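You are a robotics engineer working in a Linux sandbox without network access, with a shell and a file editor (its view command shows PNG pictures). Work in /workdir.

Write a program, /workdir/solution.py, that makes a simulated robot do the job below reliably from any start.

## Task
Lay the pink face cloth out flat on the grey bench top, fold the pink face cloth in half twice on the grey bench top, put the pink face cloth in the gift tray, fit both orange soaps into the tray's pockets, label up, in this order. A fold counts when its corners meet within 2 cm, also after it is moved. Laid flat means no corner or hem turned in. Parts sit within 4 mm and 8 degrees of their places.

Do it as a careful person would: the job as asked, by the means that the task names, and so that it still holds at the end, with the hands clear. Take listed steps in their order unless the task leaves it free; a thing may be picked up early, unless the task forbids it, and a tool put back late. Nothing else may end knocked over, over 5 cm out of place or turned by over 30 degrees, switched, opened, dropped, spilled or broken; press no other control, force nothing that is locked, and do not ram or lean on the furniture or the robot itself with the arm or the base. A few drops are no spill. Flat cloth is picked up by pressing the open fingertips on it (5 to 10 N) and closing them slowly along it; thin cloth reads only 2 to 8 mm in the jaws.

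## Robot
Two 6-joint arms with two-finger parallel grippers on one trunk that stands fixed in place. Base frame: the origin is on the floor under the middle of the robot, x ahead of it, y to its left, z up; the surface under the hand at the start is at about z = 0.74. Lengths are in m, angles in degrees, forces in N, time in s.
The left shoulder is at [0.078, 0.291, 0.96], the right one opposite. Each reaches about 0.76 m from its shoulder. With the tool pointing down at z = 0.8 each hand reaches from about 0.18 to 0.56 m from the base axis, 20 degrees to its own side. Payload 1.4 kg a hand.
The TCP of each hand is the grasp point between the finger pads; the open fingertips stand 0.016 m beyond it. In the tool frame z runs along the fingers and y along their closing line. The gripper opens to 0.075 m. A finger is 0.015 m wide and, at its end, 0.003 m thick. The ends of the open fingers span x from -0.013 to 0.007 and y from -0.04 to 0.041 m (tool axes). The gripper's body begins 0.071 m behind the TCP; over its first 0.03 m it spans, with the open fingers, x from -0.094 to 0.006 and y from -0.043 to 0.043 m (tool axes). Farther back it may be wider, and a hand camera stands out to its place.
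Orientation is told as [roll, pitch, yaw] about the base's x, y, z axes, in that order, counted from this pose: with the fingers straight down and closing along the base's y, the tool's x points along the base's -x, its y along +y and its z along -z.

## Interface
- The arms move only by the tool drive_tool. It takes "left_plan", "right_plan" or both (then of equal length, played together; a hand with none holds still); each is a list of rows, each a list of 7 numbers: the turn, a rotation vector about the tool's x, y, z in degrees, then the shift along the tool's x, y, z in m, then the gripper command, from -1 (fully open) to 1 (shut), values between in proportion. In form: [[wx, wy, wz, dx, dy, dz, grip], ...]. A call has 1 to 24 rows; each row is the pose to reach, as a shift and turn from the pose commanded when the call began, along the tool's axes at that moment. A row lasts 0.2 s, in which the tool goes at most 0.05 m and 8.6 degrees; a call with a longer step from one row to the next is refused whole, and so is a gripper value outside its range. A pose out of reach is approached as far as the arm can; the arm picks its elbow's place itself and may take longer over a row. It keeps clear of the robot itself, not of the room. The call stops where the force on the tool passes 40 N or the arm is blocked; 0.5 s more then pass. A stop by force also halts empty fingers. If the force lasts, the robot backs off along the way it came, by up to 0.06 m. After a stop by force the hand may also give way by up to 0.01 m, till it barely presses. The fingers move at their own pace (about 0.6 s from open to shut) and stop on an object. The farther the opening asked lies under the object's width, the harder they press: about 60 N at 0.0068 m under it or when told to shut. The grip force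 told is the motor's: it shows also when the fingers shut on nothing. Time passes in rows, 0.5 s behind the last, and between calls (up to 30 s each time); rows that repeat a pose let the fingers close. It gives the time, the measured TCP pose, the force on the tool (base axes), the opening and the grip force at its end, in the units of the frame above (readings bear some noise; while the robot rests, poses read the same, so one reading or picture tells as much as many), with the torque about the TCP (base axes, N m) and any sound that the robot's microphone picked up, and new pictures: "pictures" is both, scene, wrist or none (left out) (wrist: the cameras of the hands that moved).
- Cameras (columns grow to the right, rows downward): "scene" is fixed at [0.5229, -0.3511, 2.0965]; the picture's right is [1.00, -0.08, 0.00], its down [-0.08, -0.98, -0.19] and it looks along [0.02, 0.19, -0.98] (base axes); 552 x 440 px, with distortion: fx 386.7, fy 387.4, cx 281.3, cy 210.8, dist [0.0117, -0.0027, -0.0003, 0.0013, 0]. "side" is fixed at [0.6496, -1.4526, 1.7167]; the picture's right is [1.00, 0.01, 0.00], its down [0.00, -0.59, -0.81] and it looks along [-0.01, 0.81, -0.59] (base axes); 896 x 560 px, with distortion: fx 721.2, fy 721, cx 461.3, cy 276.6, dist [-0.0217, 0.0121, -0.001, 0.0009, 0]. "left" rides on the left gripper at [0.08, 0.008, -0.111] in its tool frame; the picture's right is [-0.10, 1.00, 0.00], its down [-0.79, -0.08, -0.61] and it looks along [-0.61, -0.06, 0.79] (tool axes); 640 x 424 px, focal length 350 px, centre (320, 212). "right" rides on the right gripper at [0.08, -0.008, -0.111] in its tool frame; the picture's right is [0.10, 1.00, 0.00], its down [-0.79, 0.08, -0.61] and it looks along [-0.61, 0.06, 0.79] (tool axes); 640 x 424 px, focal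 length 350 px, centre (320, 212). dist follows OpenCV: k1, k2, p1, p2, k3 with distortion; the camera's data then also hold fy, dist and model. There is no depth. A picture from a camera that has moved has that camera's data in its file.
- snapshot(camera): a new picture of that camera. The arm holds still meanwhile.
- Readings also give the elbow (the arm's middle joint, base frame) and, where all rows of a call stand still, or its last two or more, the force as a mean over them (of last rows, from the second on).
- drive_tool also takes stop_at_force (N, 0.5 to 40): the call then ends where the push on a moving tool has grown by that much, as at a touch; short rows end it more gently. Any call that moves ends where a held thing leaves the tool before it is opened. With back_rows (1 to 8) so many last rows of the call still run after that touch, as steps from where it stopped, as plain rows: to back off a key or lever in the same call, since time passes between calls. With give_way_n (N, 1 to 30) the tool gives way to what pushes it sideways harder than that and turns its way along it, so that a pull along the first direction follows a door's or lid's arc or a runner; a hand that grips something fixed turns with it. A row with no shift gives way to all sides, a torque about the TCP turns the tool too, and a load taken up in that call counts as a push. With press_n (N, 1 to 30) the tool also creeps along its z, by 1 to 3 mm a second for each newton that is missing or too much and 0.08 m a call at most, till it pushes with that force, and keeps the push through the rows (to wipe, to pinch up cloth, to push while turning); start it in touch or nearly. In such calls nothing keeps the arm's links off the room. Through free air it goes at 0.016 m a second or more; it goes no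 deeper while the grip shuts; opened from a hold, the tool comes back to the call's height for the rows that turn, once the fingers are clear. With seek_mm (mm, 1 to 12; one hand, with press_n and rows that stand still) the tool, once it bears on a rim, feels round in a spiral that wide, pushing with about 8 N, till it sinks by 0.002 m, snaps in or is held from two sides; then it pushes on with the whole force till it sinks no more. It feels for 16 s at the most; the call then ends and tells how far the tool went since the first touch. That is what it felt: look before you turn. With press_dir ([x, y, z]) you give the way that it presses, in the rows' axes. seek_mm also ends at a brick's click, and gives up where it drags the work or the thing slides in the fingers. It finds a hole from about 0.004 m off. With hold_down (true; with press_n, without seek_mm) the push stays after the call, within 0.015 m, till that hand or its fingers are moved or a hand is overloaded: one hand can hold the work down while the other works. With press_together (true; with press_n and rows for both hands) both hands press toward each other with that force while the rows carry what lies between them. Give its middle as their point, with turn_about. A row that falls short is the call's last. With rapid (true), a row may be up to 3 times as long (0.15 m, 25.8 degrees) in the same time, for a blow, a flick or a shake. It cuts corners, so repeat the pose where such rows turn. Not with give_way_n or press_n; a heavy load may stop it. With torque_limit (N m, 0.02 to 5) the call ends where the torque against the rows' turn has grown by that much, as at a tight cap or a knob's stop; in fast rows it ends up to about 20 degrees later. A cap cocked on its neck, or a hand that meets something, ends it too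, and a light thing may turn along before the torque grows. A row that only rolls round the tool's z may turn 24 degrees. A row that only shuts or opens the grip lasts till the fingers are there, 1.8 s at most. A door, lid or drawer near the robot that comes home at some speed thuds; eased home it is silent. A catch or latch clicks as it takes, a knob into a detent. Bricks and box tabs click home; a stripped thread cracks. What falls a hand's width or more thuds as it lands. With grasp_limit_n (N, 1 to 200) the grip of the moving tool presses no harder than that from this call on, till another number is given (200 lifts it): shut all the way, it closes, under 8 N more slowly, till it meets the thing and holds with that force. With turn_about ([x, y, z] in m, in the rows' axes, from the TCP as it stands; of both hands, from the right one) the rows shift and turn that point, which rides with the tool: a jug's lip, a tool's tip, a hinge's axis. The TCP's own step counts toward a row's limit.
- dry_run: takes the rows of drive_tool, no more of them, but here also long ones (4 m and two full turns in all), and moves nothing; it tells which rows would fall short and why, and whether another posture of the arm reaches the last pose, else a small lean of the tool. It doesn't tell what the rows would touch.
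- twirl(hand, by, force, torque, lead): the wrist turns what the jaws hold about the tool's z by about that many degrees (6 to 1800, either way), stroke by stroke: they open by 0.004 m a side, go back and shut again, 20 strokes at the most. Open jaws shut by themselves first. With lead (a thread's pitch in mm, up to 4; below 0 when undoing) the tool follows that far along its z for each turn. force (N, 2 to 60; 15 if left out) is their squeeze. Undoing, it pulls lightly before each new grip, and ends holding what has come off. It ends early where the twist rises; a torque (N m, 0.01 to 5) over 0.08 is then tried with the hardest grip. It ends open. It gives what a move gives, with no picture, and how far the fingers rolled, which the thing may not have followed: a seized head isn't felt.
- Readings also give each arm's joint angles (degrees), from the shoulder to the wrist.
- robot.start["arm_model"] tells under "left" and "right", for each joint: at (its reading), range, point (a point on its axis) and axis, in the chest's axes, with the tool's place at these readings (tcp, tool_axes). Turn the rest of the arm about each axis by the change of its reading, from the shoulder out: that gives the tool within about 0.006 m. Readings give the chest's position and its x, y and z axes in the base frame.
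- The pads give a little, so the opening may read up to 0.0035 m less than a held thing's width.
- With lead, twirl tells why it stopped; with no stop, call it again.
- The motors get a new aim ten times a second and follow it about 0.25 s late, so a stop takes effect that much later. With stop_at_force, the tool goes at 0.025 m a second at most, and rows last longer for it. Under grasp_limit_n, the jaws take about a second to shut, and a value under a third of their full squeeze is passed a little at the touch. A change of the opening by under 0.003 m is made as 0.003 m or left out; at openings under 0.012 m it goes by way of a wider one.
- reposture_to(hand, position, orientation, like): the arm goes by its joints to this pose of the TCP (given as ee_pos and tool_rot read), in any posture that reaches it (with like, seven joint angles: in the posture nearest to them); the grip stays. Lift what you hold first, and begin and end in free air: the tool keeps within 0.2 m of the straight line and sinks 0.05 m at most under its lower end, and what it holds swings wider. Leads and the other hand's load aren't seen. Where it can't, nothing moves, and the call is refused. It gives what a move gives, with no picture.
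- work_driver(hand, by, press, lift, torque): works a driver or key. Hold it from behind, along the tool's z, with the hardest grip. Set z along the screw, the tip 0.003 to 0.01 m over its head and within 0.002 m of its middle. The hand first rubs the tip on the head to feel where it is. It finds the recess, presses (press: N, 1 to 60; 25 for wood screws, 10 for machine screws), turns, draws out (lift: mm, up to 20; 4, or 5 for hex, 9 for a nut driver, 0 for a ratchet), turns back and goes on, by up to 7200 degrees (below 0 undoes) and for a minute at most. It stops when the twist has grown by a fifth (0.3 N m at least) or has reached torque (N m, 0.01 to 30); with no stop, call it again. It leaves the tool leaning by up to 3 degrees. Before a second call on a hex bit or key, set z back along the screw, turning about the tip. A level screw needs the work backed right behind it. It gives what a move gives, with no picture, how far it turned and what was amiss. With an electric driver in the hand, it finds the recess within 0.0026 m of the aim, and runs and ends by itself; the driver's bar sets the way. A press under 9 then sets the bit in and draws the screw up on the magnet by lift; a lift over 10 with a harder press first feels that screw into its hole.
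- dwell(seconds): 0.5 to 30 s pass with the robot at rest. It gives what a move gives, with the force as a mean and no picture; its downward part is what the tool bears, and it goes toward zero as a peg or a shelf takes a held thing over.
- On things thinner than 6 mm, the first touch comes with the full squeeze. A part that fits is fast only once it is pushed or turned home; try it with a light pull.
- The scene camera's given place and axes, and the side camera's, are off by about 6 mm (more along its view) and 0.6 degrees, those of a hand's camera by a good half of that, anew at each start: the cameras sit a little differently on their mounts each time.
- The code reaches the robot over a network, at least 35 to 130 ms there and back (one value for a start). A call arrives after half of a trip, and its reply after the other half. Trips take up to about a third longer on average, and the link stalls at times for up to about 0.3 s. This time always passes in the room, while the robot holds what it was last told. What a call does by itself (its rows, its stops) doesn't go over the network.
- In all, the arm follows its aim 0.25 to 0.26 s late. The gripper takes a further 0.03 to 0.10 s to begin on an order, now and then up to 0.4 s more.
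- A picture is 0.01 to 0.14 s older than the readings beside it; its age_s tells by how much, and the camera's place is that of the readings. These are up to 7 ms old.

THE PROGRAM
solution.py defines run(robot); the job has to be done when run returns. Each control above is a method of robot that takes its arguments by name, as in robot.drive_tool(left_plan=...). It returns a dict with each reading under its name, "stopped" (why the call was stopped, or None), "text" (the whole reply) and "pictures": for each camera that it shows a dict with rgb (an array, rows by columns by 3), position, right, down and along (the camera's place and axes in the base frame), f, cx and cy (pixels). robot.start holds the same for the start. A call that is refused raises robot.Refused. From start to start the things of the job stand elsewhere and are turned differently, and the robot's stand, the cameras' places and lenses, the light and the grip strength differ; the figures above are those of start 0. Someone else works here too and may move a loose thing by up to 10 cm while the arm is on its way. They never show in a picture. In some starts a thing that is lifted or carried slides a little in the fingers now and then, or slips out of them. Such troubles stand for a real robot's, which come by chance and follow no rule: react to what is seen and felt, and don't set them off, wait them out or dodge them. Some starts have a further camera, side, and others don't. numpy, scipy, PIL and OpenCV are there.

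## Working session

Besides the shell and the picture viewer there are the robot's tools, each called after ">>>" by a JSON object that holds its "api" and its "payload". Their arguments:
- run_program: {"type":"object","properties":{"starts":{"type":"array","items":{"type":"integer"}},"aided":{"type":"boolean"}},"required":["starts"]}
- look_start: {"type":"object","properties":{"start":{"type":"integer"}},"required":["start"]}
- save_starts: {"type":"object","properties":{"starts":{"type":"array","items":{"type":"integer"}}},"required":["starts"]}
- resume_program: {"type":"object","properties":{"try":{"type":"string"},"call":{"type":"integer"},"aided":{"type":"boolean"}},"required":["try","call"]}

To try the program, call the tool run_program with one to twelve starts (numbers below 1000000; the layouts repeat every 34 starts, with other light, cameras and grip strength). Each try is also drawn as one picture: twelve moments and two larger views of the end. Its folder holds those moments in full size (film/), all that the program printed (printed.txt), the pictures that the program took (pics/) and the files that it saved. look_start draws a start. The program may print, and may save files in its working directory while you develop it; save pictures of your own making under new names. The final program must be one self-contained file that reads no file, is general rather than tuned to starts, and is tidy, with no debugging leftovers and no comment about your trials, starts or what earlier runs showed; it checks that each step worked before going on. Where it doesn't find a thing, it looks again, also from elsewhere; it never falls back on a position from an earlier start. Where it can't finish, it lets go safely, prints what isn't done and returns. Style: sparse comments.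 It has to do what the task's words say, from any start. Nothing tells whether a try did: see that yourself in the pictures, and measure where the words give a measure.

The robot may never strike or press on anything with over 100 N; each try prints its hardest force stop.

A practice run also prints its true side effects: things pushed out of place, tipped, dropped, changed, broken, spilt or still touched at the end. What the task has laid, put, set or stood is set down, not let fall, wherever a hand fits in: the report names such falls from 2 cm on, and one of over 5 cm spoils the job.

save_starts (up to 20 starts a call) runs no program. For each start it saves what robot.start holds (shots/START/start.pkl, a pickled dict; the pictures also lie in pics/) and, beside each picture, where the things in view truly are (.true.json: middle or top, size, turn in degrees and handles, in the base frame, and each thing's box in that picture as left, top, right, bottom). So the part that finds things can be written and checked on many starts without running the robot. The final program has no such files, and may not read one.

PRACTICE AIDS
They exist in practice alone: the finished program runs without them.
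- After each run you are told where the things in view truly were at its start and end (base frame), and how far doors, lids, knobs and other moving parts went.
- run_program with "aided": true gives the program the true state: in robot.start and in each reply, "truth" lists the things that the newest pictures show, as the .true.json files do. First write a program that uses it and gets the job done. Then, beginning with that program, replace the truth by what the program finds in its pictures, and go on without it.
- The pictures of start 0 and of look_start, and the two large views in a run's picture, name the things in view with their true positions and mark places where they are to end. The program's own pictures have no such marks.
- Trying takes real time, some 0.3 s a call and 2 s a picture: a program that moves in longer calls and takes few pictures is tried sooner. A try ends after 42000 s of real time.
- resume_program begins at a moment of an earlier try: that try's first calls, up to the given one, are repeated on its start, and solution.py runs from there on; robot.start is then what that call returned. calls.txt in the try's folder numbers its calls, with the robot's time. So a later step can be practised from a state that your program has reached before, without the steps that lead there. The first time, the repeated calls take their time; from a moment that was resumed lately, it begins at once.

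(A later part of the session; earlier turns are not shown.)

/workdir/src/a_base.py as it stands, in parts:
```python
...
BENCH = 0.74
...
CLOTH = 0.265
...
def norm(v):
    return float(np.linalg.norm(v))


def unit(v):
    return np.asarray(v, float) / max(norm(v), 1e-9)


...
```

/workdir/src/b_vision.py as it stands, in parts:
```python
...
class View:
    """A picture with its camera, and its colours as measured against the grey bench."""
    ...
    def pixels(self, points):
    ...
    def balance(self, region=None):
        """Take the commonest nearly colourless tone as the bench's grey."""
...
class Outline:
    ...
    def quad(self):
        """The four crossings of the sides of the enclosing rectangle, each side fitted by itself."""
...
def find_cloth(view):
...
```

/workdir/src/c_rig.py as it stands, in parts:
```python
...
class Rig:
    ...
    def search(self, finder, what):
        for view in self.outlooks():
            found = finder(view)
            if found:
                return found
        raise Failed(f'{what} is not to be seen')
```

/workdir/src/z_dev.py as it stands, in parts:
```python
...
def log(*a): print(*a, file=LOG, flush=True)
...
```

```bash
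cd /workdir; cat > an5.py <<'E'
import re,sys,glob,json,pickle
G={}; exec(open('src/a_base.py').read()+open('src/b_vision.py').read()+"\nDBG={}",G); globals().update({k:v for k,v in G.items() if not k.startswith('__')})
def load(f):
    c=json.load(open(f[:-4]+'.json')); c['rgb']=cv2.imread(f)[...,::-1]; v=View(c)
    ahead=[[0.3,-0.3,BENCH],[0.75,-0.3,BENCH],[0.75,0.35,BENCH],[0.3,0.35,BENCH]]
    v.balance(cv2.fillConvexPoly(np.zeros_like(v.seen),v.pixels(ahead).astype(np.int32),1)>0); return v
def frame(o):
    q=o.quad(); q=np.roll(q,-int(np.argmin((q+np.roll(q,-1,0))[:,0])),0); return q,unit(q[2]+q[3]-q[0]-q[1]),unit(q[0]+q[3]-q[1]-q[2])
out=[]
for d in sum([sorted(glob.glob(f'runs/{r}_start*')) for r in ('026','028','038')],[]):
    L=[l for l in open(d+'/log.txt') if l.startswith('LOOK')]
    A=[float(re.search(r'area=([\d.]+)',l)[1]) for l in L]; OC=[np.array(eval(l.split('oc=')[1])) for l in L]
    O=[]
    for f in sorted(glob.glob(d+'/pics/*_scene.png'))[1:]:
        v=load(f); o=find_cloth(v); O.append((f,v,o))
    k=0; M=[]
    for a in A:
        while k<len(O) and (O[k][2] is None or abs(O[k][2].area/CLOTH**2-a)>0.012): k+=1
        M.append(O[k] if k<len(O) else None); k+=k<len(O)
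    for i in range(1,len(A)):
        if A[i-1]>0.95 and 0.45<A[i]<0.6 and M[i] and M[i-1]:
            q,u,v=frame(M[i-1][2]); oc=OC[i-1][:,:2]
            k=[int(np.argmin(np.linalg.norm((oc-oc.mean(0))-(p-q.mean(0)),axis=1))) for p in q]
            off=(oc[k]-q).mean(0); s,_,_=frame(M[i][2]); oc=OC[i][k][:,:2]-off; z=OC[i][k][:,2]
            b=unit(oc[2]-oc[3]); n=np.array([-b[1],b[0]]); n*=np.sign(n@u)
            cam=M[i][1].at; slope=(s[:2].mean(0)-cam[:2])@n/(cam[2]-BENCH)
            r=dict(run=d[5:],slope=slope,size=(q[2]+q[3]-q[0]-q[1])@u/2,gl=(oc[0]-oc[3])@n,gr=(oc[1]-oc[2])@n,wl=(oc[3]-s[0])@n,wr=(oc[2]-s[1])@n,vl=-(oc[0]-oc[3])@b,vr=-(oc[1]-oc[2])@b)
            out.append(r); print(r['run'],*[f'{k}={x*1000:.0f}' for k,x in r.items() if k!='run'])
pickle.dump(out,open('v/an5.pkl','wb'))
X=np.array([[r[k] for k in('gl','gr','wl','wr','slope','size','vl','vr')] for r in out]); X=X[(abs(X[:,:2])<0.04).all(1)]
for g,w in ((X[:,0],X[:,2]),(X[:,1],X[:,3]),(X[:,:2].mean(1),X[:,2:4].mean(1))):
    for cols in ([w*0+1],[w*0+1,w],[w*0+1,w,X[:,4]],[w*0+1,w,X[:,4],X[:,5]-0.265]):
        B=np.array(cols).T; c=np.linalg.lstsq(B,g,rcond=None)[0]; print(c.round(3),round(float((g-B@c).std()*1000),1),end=' | ')
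    print()
d=X[:,0]-X[:,1]; B=np.c_[d*0+1,X[:,6:].mean(1)]; c=np.linalg.lstsq(B,d,rcond=None)[0]; print('skew',c,(d-B@c).std())
E
python3 an5.py
```

```text
026_start10 slope=-312 size=268 gl=15 gr=0 wl=124 wr=133 vl=-12 vr=-7
026_start12 slope=-297 size=267 gl=12 gr=-0 wl=124 wr=132 vl=-10 vr=-8
026_start19 slope=-352 size=268 gl=10 gr=-12 wl=127 wr=140 vl=-14 vr=-2
026_start2 slope=-339 size=260 gl=10 gr=-2 wl=129 wr=136 vl=-11 vr=-9
026_start22 slope=-266 size=262 gl=15 gr=-2 wl=126 wr=133 vl=-11 vr=-10
026_start26 slope=-234 size=267 gl=13 gr=-38 wl=121 wr=149 vl=-36 vr=-22
026_start3 slope=-82 size=265 gl=6 gr=-11 wl=130 wr=137 vl=-9 vr=-7
026_start33 slope=-104 size=262 gl=4 gr=-11 wl=131 wr=138 vl=-17 vr=-13
026_start4 slope=-161 size=266 gl=6 gr=-9 wl=125 wr=134 vl=-16 vr=-10
026_start5 slope=-25 size=269 gl=3 gr=-7 wl=131 wr=135 vl=-5 vr=-5
026_start8 slope=-245 size=270 gl=12 gr=-6 wl=131 wr=133 vl=-12 vr=-5
026_start9 slope=-183 size=261 gl=16 gr=11 wl=122 wr=122 vl=-13 vr=-10
028_start10 slope=-307 size=267 gl=4 gr=3 wl=130 wr=133 vl=-8 vr=-5
028_start12 slope=-177 size=266 gl=-7 gr=-28 wl=133 wr=148 vl=-13 vr=-7
028_start19 slope=-360 size=268 gl=3 gr=-9 wl=131 wr=134 vl=-14 vr=-7
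028_start2 slope=-330 size=261 gl=2 gr=-1 wl=132 wr=136 vl=-11 vr=-8
028_start22 slope=-260 size=264 gl=-3 gr=-12 wl=134 wr=137 vl=-12 vr=-6
028_start3 slope=-139 size=266 gl=-9 gr=-6 wl=135 wr=134 vl=-8 vr=-2
028_start33 slope=-107 size=266 gl=-19 gr=-3 wl=136 wr=130 vl=-4 vr=-1
028_start4 slope=-136 size=265 gl=-11 gr=-12 wl=137 wr=136 vl=-9 vr=-3
028_start5 slope=-27 size=269 gl=1 gr=6 wl=130 wr=124 vl=-2 vr=-1
028_start8 slope=-244 size=270 gl=-4 gr=-6 wl=138 wr=132 vl=-9 vr=-8
028_start9 slope=-242 size=261 gl=16 gr=5 wl=126 wr=130 vl=-11 vr=-12
038_start10 slope=-301 size=268 gl=29 gr=13 wl=118 wr=127 vl=-14 vr=-10
038_start19 slope=-355 size=270 gl=17 gr=-1 wl=120 wr=136 vl=-19 vr=-16
038_start4 slope=-216 size=266 gl=20 gr=5 wl=121 wr=129 vl=-19 vr=-11
038_start5 slope=-20 size=269 gl=6 gr=-4 wl=130 wr=138 vl=-9 vr=-2
[0.006] 10.4 | [ 0.232 -1.757] 4.5 | [ 0.219 -1.672 -0.013] 4.4 | [ 0.219 -1.675 -0.012 -0.123] 4.4 | 
[-0.005] 10.5 | [ 0.224 -1.705] 4.4 | [ 0.223 -1.729 -0.017] 4.0 | [ 0.223 -1.723 -0.017 -0.138] 4.0 | 
[0.001] 8.7 | [ 0.251 -1.906] 3.5 | [ 0.24  -1.847 -0.014] 3.2 | [ 0.24  -1.844 -0.013 -0.126] 3.2 | 
skew [-0.00716695 -1.85164253] 0.006891506932062987
```

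```bash
cd /workdir; cat > an6.py <<'E'
import re,sys,numpy as np,glob
def nums(s): return [np.array(eval(x)) for x in re.findall(r'\[[-\d, ]+\]',s)]
for d in sum([sorted(glob.glob(f'runs/{r}_start*')) for r in sys.argv[1:]],[]):
    L=open(d+'/log.txt').read().split('\n')
    for i1 in [i for i,l in enumerate(L) if l=='FOLD2']:
        j=[i for i,l in enumerate(L) if l.startswith('ST fold2') and i>i1]
        if not j: continue
        S=L[i1:j[0]+1]; T=[(l.split()[1],nums(l)) for l in S if l.startswith('TR ')]
        if len(T)<4 or len(T[0][1])<8: continue
        P=T[0][1]; lay=[n for t,n in T if t=='lay']; pl=[n for t,n in T if t=='placed']; F=nums(S[-1])
        if not lay or len(F)<5 or 'B-A' in S[-1]: continue
        k=0
        print(f'{d[5:]:12s}','dshift u',[int(n[3][0]-P[3][0]) for n in lay],'v',[int(n[3][1]-P[3][1]) for n in lay],'| A moved',(lay[-1][6]-P[6])[:2],
              '| mid-tip u pinch',(P[1][0]+P[2][0])/2-P[0][0],'lay',(lay[-1][1][0]+lay[-1][2][0])/2-lay[-1][0][0],'| final e',(F[1][0]+F[2][0]-F[0][0])/2,'f',(F[1][1]+F[2][1]-F[0][1])/2, 'Bz',P[5][2])
E
python3 an6.py 026 028 038; sed -n '/^FOLD2/,/^ST fold2/p' runs/038_start5/log.txt | grep -v "carry\|touch\|^LOOK\|LEVEL\|watch" | sed 's/ p=.*w=/ w=/; s/R tip[^B]*//' | tr -d ',' | cut -c1-170
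```

```text
026_start10  dshift u [0, 10, 12, 11, 13] v [0, 10, 10, 5, -7] | A moved [  3 -28] | mid-tip u pinch 43.5 lay 49.5 | final e 1.5 f 3.5 Bz 16
026_start12  dshift u [0, -2, 0, -1, -3] v [0, 16, 14, -2, -20] | A moved [ -2 -50] | mid-tip u pinch 35.0 lay 38.5 | final e -15.0 f 4.0 Bz 15
026_start19  dshift u [0, -12, -14, -11, -15] v [0, 6, 8, -4, -10] | A moved [  3 -19] | mid-tip u pinch 32.5 lay 35.5 | final e -15.5 f 1.5 Bz 10
026_start2   dshift u [0, -9, -5, -8] v [0, -6, -4, -6] | A moved [-1 -4] | mid-tip u pinch 12.0 lay 18.5 | final e 0.0 f 13.0 Bz 15
026_start22  dshift u [0, -15, -15, -32, -36] v [0, -2, 1, -2, -8] | A moved [-11  -5] | mid-tip u pinch 40.5 lay 52.0 | final e -33.5 f -14.5 Bz 13
026_start26  dshift u [0, -11, -27, -27] v [0, 25, 5, 5] | A moved [ -1 -17] | mid-tip u pinch 85.5 lay 56.5 | final e -42.0 f 84.0 Bz 8
026_start3   dshift u [0, -13, -13, -20] v [0, -9, -7, -19] | A moved [-19 -44] | mid-tip u pinch 3.5 lay 7.0 | final e -5.0 f 26.0 Bz 15
026_start33  dshift u [0, -14, -9, -2] v [0, 14, 13, 12] | A moved [ 1 -2] | mid-tip u pinch 59.5 lay 64.5 | final e -8.0 f 5.0 Bz 17
026_start4   dshift u [0, -14, -14, -12] v [0, 12, 11, 12] | A moved [ 0 -2] | mid-tip u pinch 53.0 lay 52.0 | final e -21.0 f 11.0 Bz 12
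026_start5   dshift u [0, -9, -11, -15, -22] v [0, 19, 17, 13, -1] | A moved [-26 -45] | mid-tip u pinch 16.5 lay 14.5 | final e -8.5 f 13.0 Bz 11
026_start8   dshift u [0, 1, 2, 2, -2] v [0, 19, 18, 17, 12] | A moved [ -7 -16] | mid-tip u pinch 39.0 lay 43.0 | final e -12.5 f 2.5 Bz 15
026_start9   dshift u [0, 6, 4, 4] v [0, -1, -1, -3] | A moved [-1 -1] | mid-tip u pinch 21.0 lay 28.5 | final e -6.0 f 17.5 Bz 3
028_start10  dshift u [0, 5, 7, 4, 1] v [0, 10, 12, 5, -8] | A moved [ -8 -33] | mid-tip u pinch 41.5 lay 52.5 | final e 3.0 f 11.0 Bz 16
028_start12  dshift u [0, 8, 8, 4, 4] v [0, 18, 17, 15, 10] | A moved [ -2 -14] | mid-tip u pinch 53.0 lay 56.5 | final e 15.5 f 9.0 Bz 11
028_start19  dshift u [0, 1, -1, -5] v [0, 10, 11, 5] | A moved [ -2 -10] | mid-tip u pinch 42.5 lay 47.5 | final e -3.5 f 16.5 Bz 9
028_start2   dshift u [0, -6, -8, -12] v [0, -1, 0, -2] | A moved [ 0 -4] | mid-tip u pinch 37.5 lay 72.5 | final e 10.0 f 56.0 Bz 16
028_start22  dshift u [0, -8, -10, -13, -18] v [0, 2, 4, 3, -6] | A moved [-11 -24] | mid-tip u pinch 35.5 lay 45.0 | final e -13.0 f 4.0 Bz 13
028_start3   dshift u [0, 14, 14, 11, 7] v [0, 2, 4, 2, -5] | A moved [-10 -17] | mid-tip u pinch 31.0 lay 54.0 | final e 9.5 f 7.0 Bz 14
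028_start33  dshift u [0, 10, 16, 13, 30] v [0, 19, 19, 14, 10] | A moved [ 14 -13] | mid-tip u pinch 55.0 lay 58.5 | final e 17.0 f 15.5 Bz 14
028_start4   dshift u [0, 5, 7, 1] v [0, 8, 5, 1] | A moved [ -4 -10] | mid-tip u pinch 48.5 lay 51.5 | final e -1.5 f 6.5 Bz 12
028_start5   dshift u [0, 8, 9, 6] v [0, 27, 23, 6] | A moved [ -9 -48] | mid-tip u pinch 45.5 lay 49.0 | final e 8.5 f 33.0 Bz 16
028_start8   dshift u [0, 6, 8, 8, 7] v [0, 12, 11, 9, 6] | A moved [-1 -8] | mid-tip u pinch 43.0 lay 48.0 | final e -2.5 f 4.0 Bz 15
028_start9   dshift u [0, 3, 1, -1, -10] v [0, -2, -1, -9, -12] | A moved [ -4 -12] | mid-tip u pinch 36.0 lay 40.5 | final e -20.0 f -0.5 Bz 13
038_start4   dshift u [18, 20, 21, 16, 13] v [13, 10, 9, 8, 7] | A moved [-1  0] | mid-tip u pinch 46.0 lay 48.0 | final e 7.0 f 15.5 Bz 12
038_start5   dshift u [1, 1, 0, -8, -16] v [30, 27, 26, 25, 25] | A moved [-2  0] | mid-tip u pinch 39.5 lay 40.5 | final e -15.0 f -1.0 Bz 11
FOLD2
  sight left [ 3. -8.] [-14.   6.] 0.94
  sight left [-1. -1.] [-11.  -2.] 0.93
  sight left [1. 0.] [-12.  -3.] 0.89
  gauge l in=0.8 side=-0.5 level=3.0
  pinch   t=166 l w=0.0067 ff=23.0
TR pinch L tip [433 217 3] C [479 238 21] D [466 244 3] sh [-11 -1] | B [482 -11 11] A [487 -9 3] sh [-12 0] top 28
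  post (array([ 0.487 -0.111  0.908]) 0.157)
  sight left [-3. 30.] [-11.  -3.] 0.97
TR lay L tip [432 63 99] C [481 60 112] D [467 75 97] sh [-10 29] | B [482 -11 11] A [487 -9 3] sh [-12 0] top 121
  sight left [ 0. -3.] [-14.  27.] 0.96
TR lay L tip [436 52 73] C [485 50 87] D [471 65 72] sh [-10 26] | B [483 -11 11] A [487 -9 3] sh [-12 0] top 97
  sight left [ 0. -1.] [-14.  24.] 0.96
TR lay L tip [437 41 54] C [486 40 66] D [473 55 53] sh [-11 25] | B [483 -11 11] A [487 -9 3] sh [-12 0] top 82
  sight left [-8. -2.] [-14.  23.] 0.96
TR lay L tip [436 35 37] C [486 32 50] D [472 48 36] sh [-19 24] | B [482 -11 11] A [487 -9 3] sh [-12 0] top 66
  sight left [-8. -1.] [-22.  21.] 0.97
TR lay L tip [430 35 35] C [477 28 49] D [464 46 33] sh [-27 24] | B [480 -13 11] A [485 -9 3] sh [-12 0] top 61
TR placed L tip [420 31 22] C [468 18 41] D [457 41 25] sh [-27 24] | B [478 -14 11] A [482 -11 3] sh [-12 0] top 52
TR low L tip [419 38 17] C [467 31 40] D [453 51 24] sh [-27 24] | B [478 -9 11] A [482 -6 3] sh [-12 0] top 52
TR pinned L tip [422 12 21] C [480 -20 20] D [463 -3 28] sh [-27 24] | B [485 -14 10] A [490 -10 3] sh [-12 0] top 43
ST fold2 B[-5 -3] C[-10 -10] D[-25 5] max=25 z [3 10 19 24] A [490 -10] top 44 t=201
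```

```bash
cd /workdir; cat > an7.py <<'E'
exec(open('an5.py').read().split('out=[]')[0])
out=[]
for d in sum([sorted(glob.glob(f'runs/{r}_start*')) for r in ('026','028','038')],[]):
    L=[l for l in open(d+'/log.txt') if l.startswith('LOOK')]
    A=[float(re.search(r'area=([\d.]+)',l)[1]) for l in L]; OC=[np.array(eval(l.split('oc=')[1])) for l in L]
    O=[]
    for f in sorted(glob.glob(d+'/pics/*_scene.png'))[1:]:
        v=load(f); o=find_cloth(v); O.append((f,v,o))
    k=0; M=[]
    for a in A:
        while k<len(O) and (O[k][2] is None or abs(O[k][2].area/CLOTH**2-a)>0.012): k+=1
        M.append(O[k] if k<len(O) else None); k+=k<len(O)
    for i in range(1,len(A)-1):
        if A[i-1]>0.95 and 0.45<A[i]<0.6 and A[i+1]<0.34 and M[i+1] and M[i-1]:
            q,u,v=frame(M[i-1][2]); oc=OC[i-1][:,:2]
            k=[int(np.argmin(np.linalg.norm((oc-oc.mean(0))-(p-q.mean(0)),axis=1))) for p in q]
            off=(oc[k]-q).mean(0); s,u,v=frame(M[i+1][2]); C,B,A_,D=OC[i+1][k][:,:2]-off
            cam=M[i+1][1].at; slope=(s[[0,3]].mean(0)-cam[:2])@v/(cam[2]-BENCH)
            r=dict(run=d[5:],slope=slope,f=(C+D-A_-B)@v/2,e=(C+D-A_-B)@u/2,w=(s[3]-(A_+B)/2)@v,wm=((s[3]+s[0])/2-(A_+B)/2)@v,ang=(s[3]-s[0])@v,skew=((s[3]-s[0])-(s[2]-s[1]))@v,Wf=(s[3]-s[2])@v,Wu=(s[2]-s[1])@u,Wl=(s[3]-s[0])@u,
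                   mx=max(norm(a-b) for a in (A_,B,C,D) for b in (A_,B,C,D)),area=A[i+1]/10)
            out.append(r); print(r['run'],*[f'{k}={x*1000:.0f}' for k,x in r.items() if k!='run'])
X={k:np.array([r[k] for r in out if abs(r['f'])<0.04]) for k in out[0] if k!='run'}
for y,sets in (('f',([],['w'],['wm'],['w','slope'],['w','wm','slope'])),('e',([],['ang'],['skew']))):
    for cols in sets:
        B=np.array([X[y]*0+1]+[X[c] for c in cols]).T; c=np.linalg.lstsq(B,X[y],rcond=None)[0]; print(y,cols,c.round(3),round(float((X[y]-B@c).std()*1000),1))
E
python3 an7.py
```

```text
026_start10 slope=-4 f=3 e=1 w=138 wm=138 ang=-1 skew=11 Wf=147 Wu=144 Wl=135 mx=18 area=28
026_start12 slope=347 f=1 e=-15 w=138 wm=134 ang=9 skew=5 Wf=143 Wu=146 Wl=135 mx=24 area=28
026_start19 slope=-6 f=3 e=-15 w=134 wm=131 ang=6 skew=-2 Wf=138 Wu=155 Wl=135 mx=25 area=28
026_start2 slope=187 f=13 e=0 w=140 wm=137 ang=4 skew=12 Wf=146 Wu=134 Wl=132 mx=26 area=26
026_start22 slope=-123 f=-17 e=-32 w=121 wm=119 ang=3 skew=9 Wf=143 Wu=164 Wl=129 mx=44 area=28
026_start26 slope=51 f=92 e=-22 w=161 wm=155 ang=12 skew=4 Wf=161 Wu=152 Wl=135 mx=153 area=32
026_start3 slope=-151 f=25 e=-10 w=137 wm=142 ang=-10 skew=-5 Wf=146 Wu=134 Wl=135 mx=33 area=28
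026_start33 slope=-105 f=5 e=-8 w=137 wm=136 ang=3 skew=8 Wf=143 Wu=133 Wl=136 mx=19 area=26
026_start4 slope=394 f=11 e=-21 w=143 wm=142 ang=1 skew=7 Wf=144 Wu=136 Wl=133 mx=36 area=27
026_start5 slope=119 f=10 e=-12 w=138 wm=139 ang=-2 skew=-0 Wf=142 Wu=134 Wl=136 mx=22 area=27
026_start8 slope=286 f=3 e=-13 w=142 wm=140 ang=5 skew=14 Wf=148 Wu=133 Wl=138 mx=24 area=27
026_start9 slope=340 f=18 e=-4 w=146 wm=144 ang=4 skew=12 Wf=149 Wu=136 Wl=135 mx=35 area=27
028_start10 slope=-21 f=12 e=2 w=139 wm=138 ang=1 skew=13 Wf=147 Wu=144 Wl=131 mx=20 area=27
028_start12 slope=475 f=9 e=16 w=142 wm=138 ang=9 skew=7 Wf=142 Wu=155 Wl=146 mx=38 area=29
028_start19 slope=-4 f=17 e=-3 w=140 wm=137 ang=6 skew=11 Wf=147 Wu=134 Wl=141 mx=30 area=28
028_start2 slope=162 f=57 e=17 w=196 wm=158 ang=76 skew=62 Wf=204 Wu=114 Wl=176 mx=117 area=33
028_start22 slope=-137 f=2 e=-13 w=136 wm=133 ang=6 skew=3 Wf=139 Wu=151 Wl=132 mx=21 area=27
028_start33 slope=-121 f=14 e=18 w=140 wm=139 ang=4 skew=9 Wf=142 Wu=158 Wl=138 mx=36 area=29
028_start4 slope=388 f=6 e=-2 w=139 wm=138 ang=1 skew=2 Wf=139 Wu=133 Wl=143 mx=16 area=27
028_start5 slope=129 f=34 e=5 w=154 wm=151 ang=6 skew=13 Wf=159 Wu=139 Wl=141 mx=43 area=30
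028_start8 slope=296 f=4 e=-2 w=142 wm=138 ang=9 skew=13 Wf=147 Wu=130 Wl=146 mx=15 area=27
028_start9 slope=248 f=-5 e=-20 w=132 wm=127 ang=11 skew=12 Wf=146 Wu=156 Wl=129 mx=32 area=28
038_start10 slope=16 f=-2 e=3 w=137 wm=134 ang=6 skew=12 Wf=149 Wu=148 Wl=145 mx=27 area=29
038_start19 slope=37 f=85 e=-13 w=133 wm=138 ang=-10 skew=3 Wf=144 Wu=132 Wl=150 mx=114 area=28
038_start4 slope=364 f=15 e=7 w=144 wm=142 ang=4 skew=22 Wf=152 Wu=151 Wl=139 mx=25 area=28
038_start5 slope=159 f=-1 e=-15 w=137 wm=137 ang=-1 skew=12 Wf=147 Wu=136 Wl=135 mx=25 area=27
f [] [0.008] 10.3
f ['w'] [-0.187  1.4  ] 6.2
f ['wm'] [-0.195  1.478] 5.0
f ['w', 'slope'] [-0.225  1.694 -0.019] 5.2
f ['w', 'wm', 'slope'] [-0.217  0.384  1.267 -0.014] 4.5
e [] [-0.006] 11.6
e ['ang'] [-0.007  0.261] 11.6
e ['skew'] [-0.011  0.623] 11.0
```

```bash
cd /workdir; cat cd.py; cat vw2.py; cat mont.py
```

```text
import json,sys,cv2,glob,os,re,numpy as np,pickle
exec(open('src/a_base.py').read()); exec(open('src/b_vision.py').read()); DBG={}
from vw2 import tagged
from mont import mont
def load(f,hand):
    j=json.load(open(f+'.json')); j['rgb']=cv2.imread(f+'.png')[...,::-1]; v=View(j)
    # tool pose from the camera's nominal mount
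    s=SIGN[hand]; M=np.array([[-0.10*s,1,0],[-0.79,-0.08*s,-0.61],[-0.61,-0.06*s,0.79]]); u_,_,vt=np.linalg.svd(M); M=u_@vt
    R=v.axes.T@M; p=v.at-R@[0.08,0.008*s,-0.111]
    e=v.mount_error(p,R,SPAN)
    if e is not None: v.at=v.at+R@e
    v.hide_gripper(p,R,SPAN); v.balance(); return v,p,R
def data():
    out=[]
    for n in (10,12,19,2,22,3,33,4,5,8,9):
        for hand in HANDS:
            for g,(f,oc) in tagged('028',n,hand).items() if hand=='right' else []: out.append((n,g,hand,f,oc))
        T=tagged('028',n,'right')
        for g in T:
            if g.startswith('strip') and os.path.exists(T[g][0].replace('right','left')+'.png'): out.append((n,g,'left',T[g][0].replace('right','left'),T[g][1]))
    return out
if __name__=='__main__':
    D=data(); print(len(D)); ims=[]
    for n,g,hand,f,oc in D:
        if g==sys.argv[1] and hand==sys.argv[2]:
            v,p,R=load(f,hand); k=(3 if hand=='left' else 0); px=v.pixels(oc[k]).astype(int)
            print(n,g,np.degrees(np.arcsin((v.at-oc[k])[2]/norm(v.at-oc[k]))).round(),round(norm(v.at-oc[k]),3))
            im=cv2.imread(f+'.png')[::-1,::-1][190:424,150:490].copy()
            d=((oc-oc[k])*1000).round().astype(int)
            cv2.putText(im,f'{n} '+' '.join(f'{a}{x[0]},{x[1]},{x[2]}' for a,x in zip('BCD',d[1:])),(3,14),0,0.45,(255,0,0),1); ims.append(im)
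    mont(ims,4,'v/m0.png',(408,281))
import json,sys,cv2,glob,os,re,numpy as np
from mont import mont
def tagged(run,n,hand='right'):
    """posed views: the pictures of a hand that follow the scene picture of a LOOK"""
    d=f'runs/{run}_start{n}'; files=sorted(f[:-4] for f in glob.glob(d+'/pics/*.png')); L=open(d+'/log.txt').read().split('\n')
    scenes=[i for i,f in enumerate(files) if f.endswith('scene')][1:]
    ev=[l for l in L if l.startswith(('LOOK','BITE','SURVEY'))]
    shots=json.load(open(d+'/shots.json')); out={}; k=-1; s=0; j=0
    for l in L:
        if l.startswith(('LOOK','BITE','SURVEY')): k+=1; j=0
        if l.startswith('ST '):
            t,g,oc=shots[s]; s+=1
            if re.match('strip|pack|tray',g):
                c=[f for f in files[scenes[k]:] if f.endswith(hand)]
                out[g]=(c[j],np.array(oc)); j+=1
    return out
if __name__=='__main__':
    run,tag,hand=sys.argv[1:4]; ims=[]
    for n in sys.argv[4:]:
        T=tagged(run,n,hand)
        if tag not in T: continue
        f,oc=T[tag]; im=cv2.imread(f+'.png')[::-1,::-1][190:424,150:490].copy()
        d=((oc-oc[0])*1000).round().astype(int)
        if tag.startswith('strip') and hand=='left': d=((oc-oc[3])*1000).round().astype(int)
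        cv2.putText(im,f'{n} '+' '.join(f'{a}{x[0]},{x[1]},{x[2]}' for a,x in zip('BCD',d[1:])),(3,14),0,0.45,(255,0,0),1); ims.append(im)
    mont(ims,3,'v/m0.png',(540,372))
import cv2,numpy as np,sys
def mont(ims,cols,out,sz=None):
    if sz is None: sz=(max(i.shape[1] for i in ims),max(i.shape[0] for i in ims))
    ims=[cv2.resize(i,sz,interpolation=cv2.INTER_AREA if i.shape[1]>sz[0] else cv2.INTER_CUBIC) for i in ims]
    while len(ims)%cols: ims.append(np.zeros_like(ims[0]))
    cv2.imwrite(out,np.vstack([np.hstack(ims[i:i+cols]) for i in range(0,len(ims),cols)]))
```

```bash
cd /workdir; python3 cd.py pack46 right; cp v/m0.png v/m1.png;  python3 cd.py tray55 right >/dev/null; python3 -c "
import cv2,numpy as np
a,b=cv2.imread('v/m1.png'),cv2.imread('v/m0.png'); cv2.imwrite('v/m0.png',np.vstack([a,b]))"
```

```text
82
10 pack46 44.0 0.183
19 pack46 47.0 0.174
2 pack46 43.0 0.184
22 pack46 45.0 0.183
4 pack46 46.0 0.181
5 pack46 44.0 0.184
9 pack46 41.0 0.194
```

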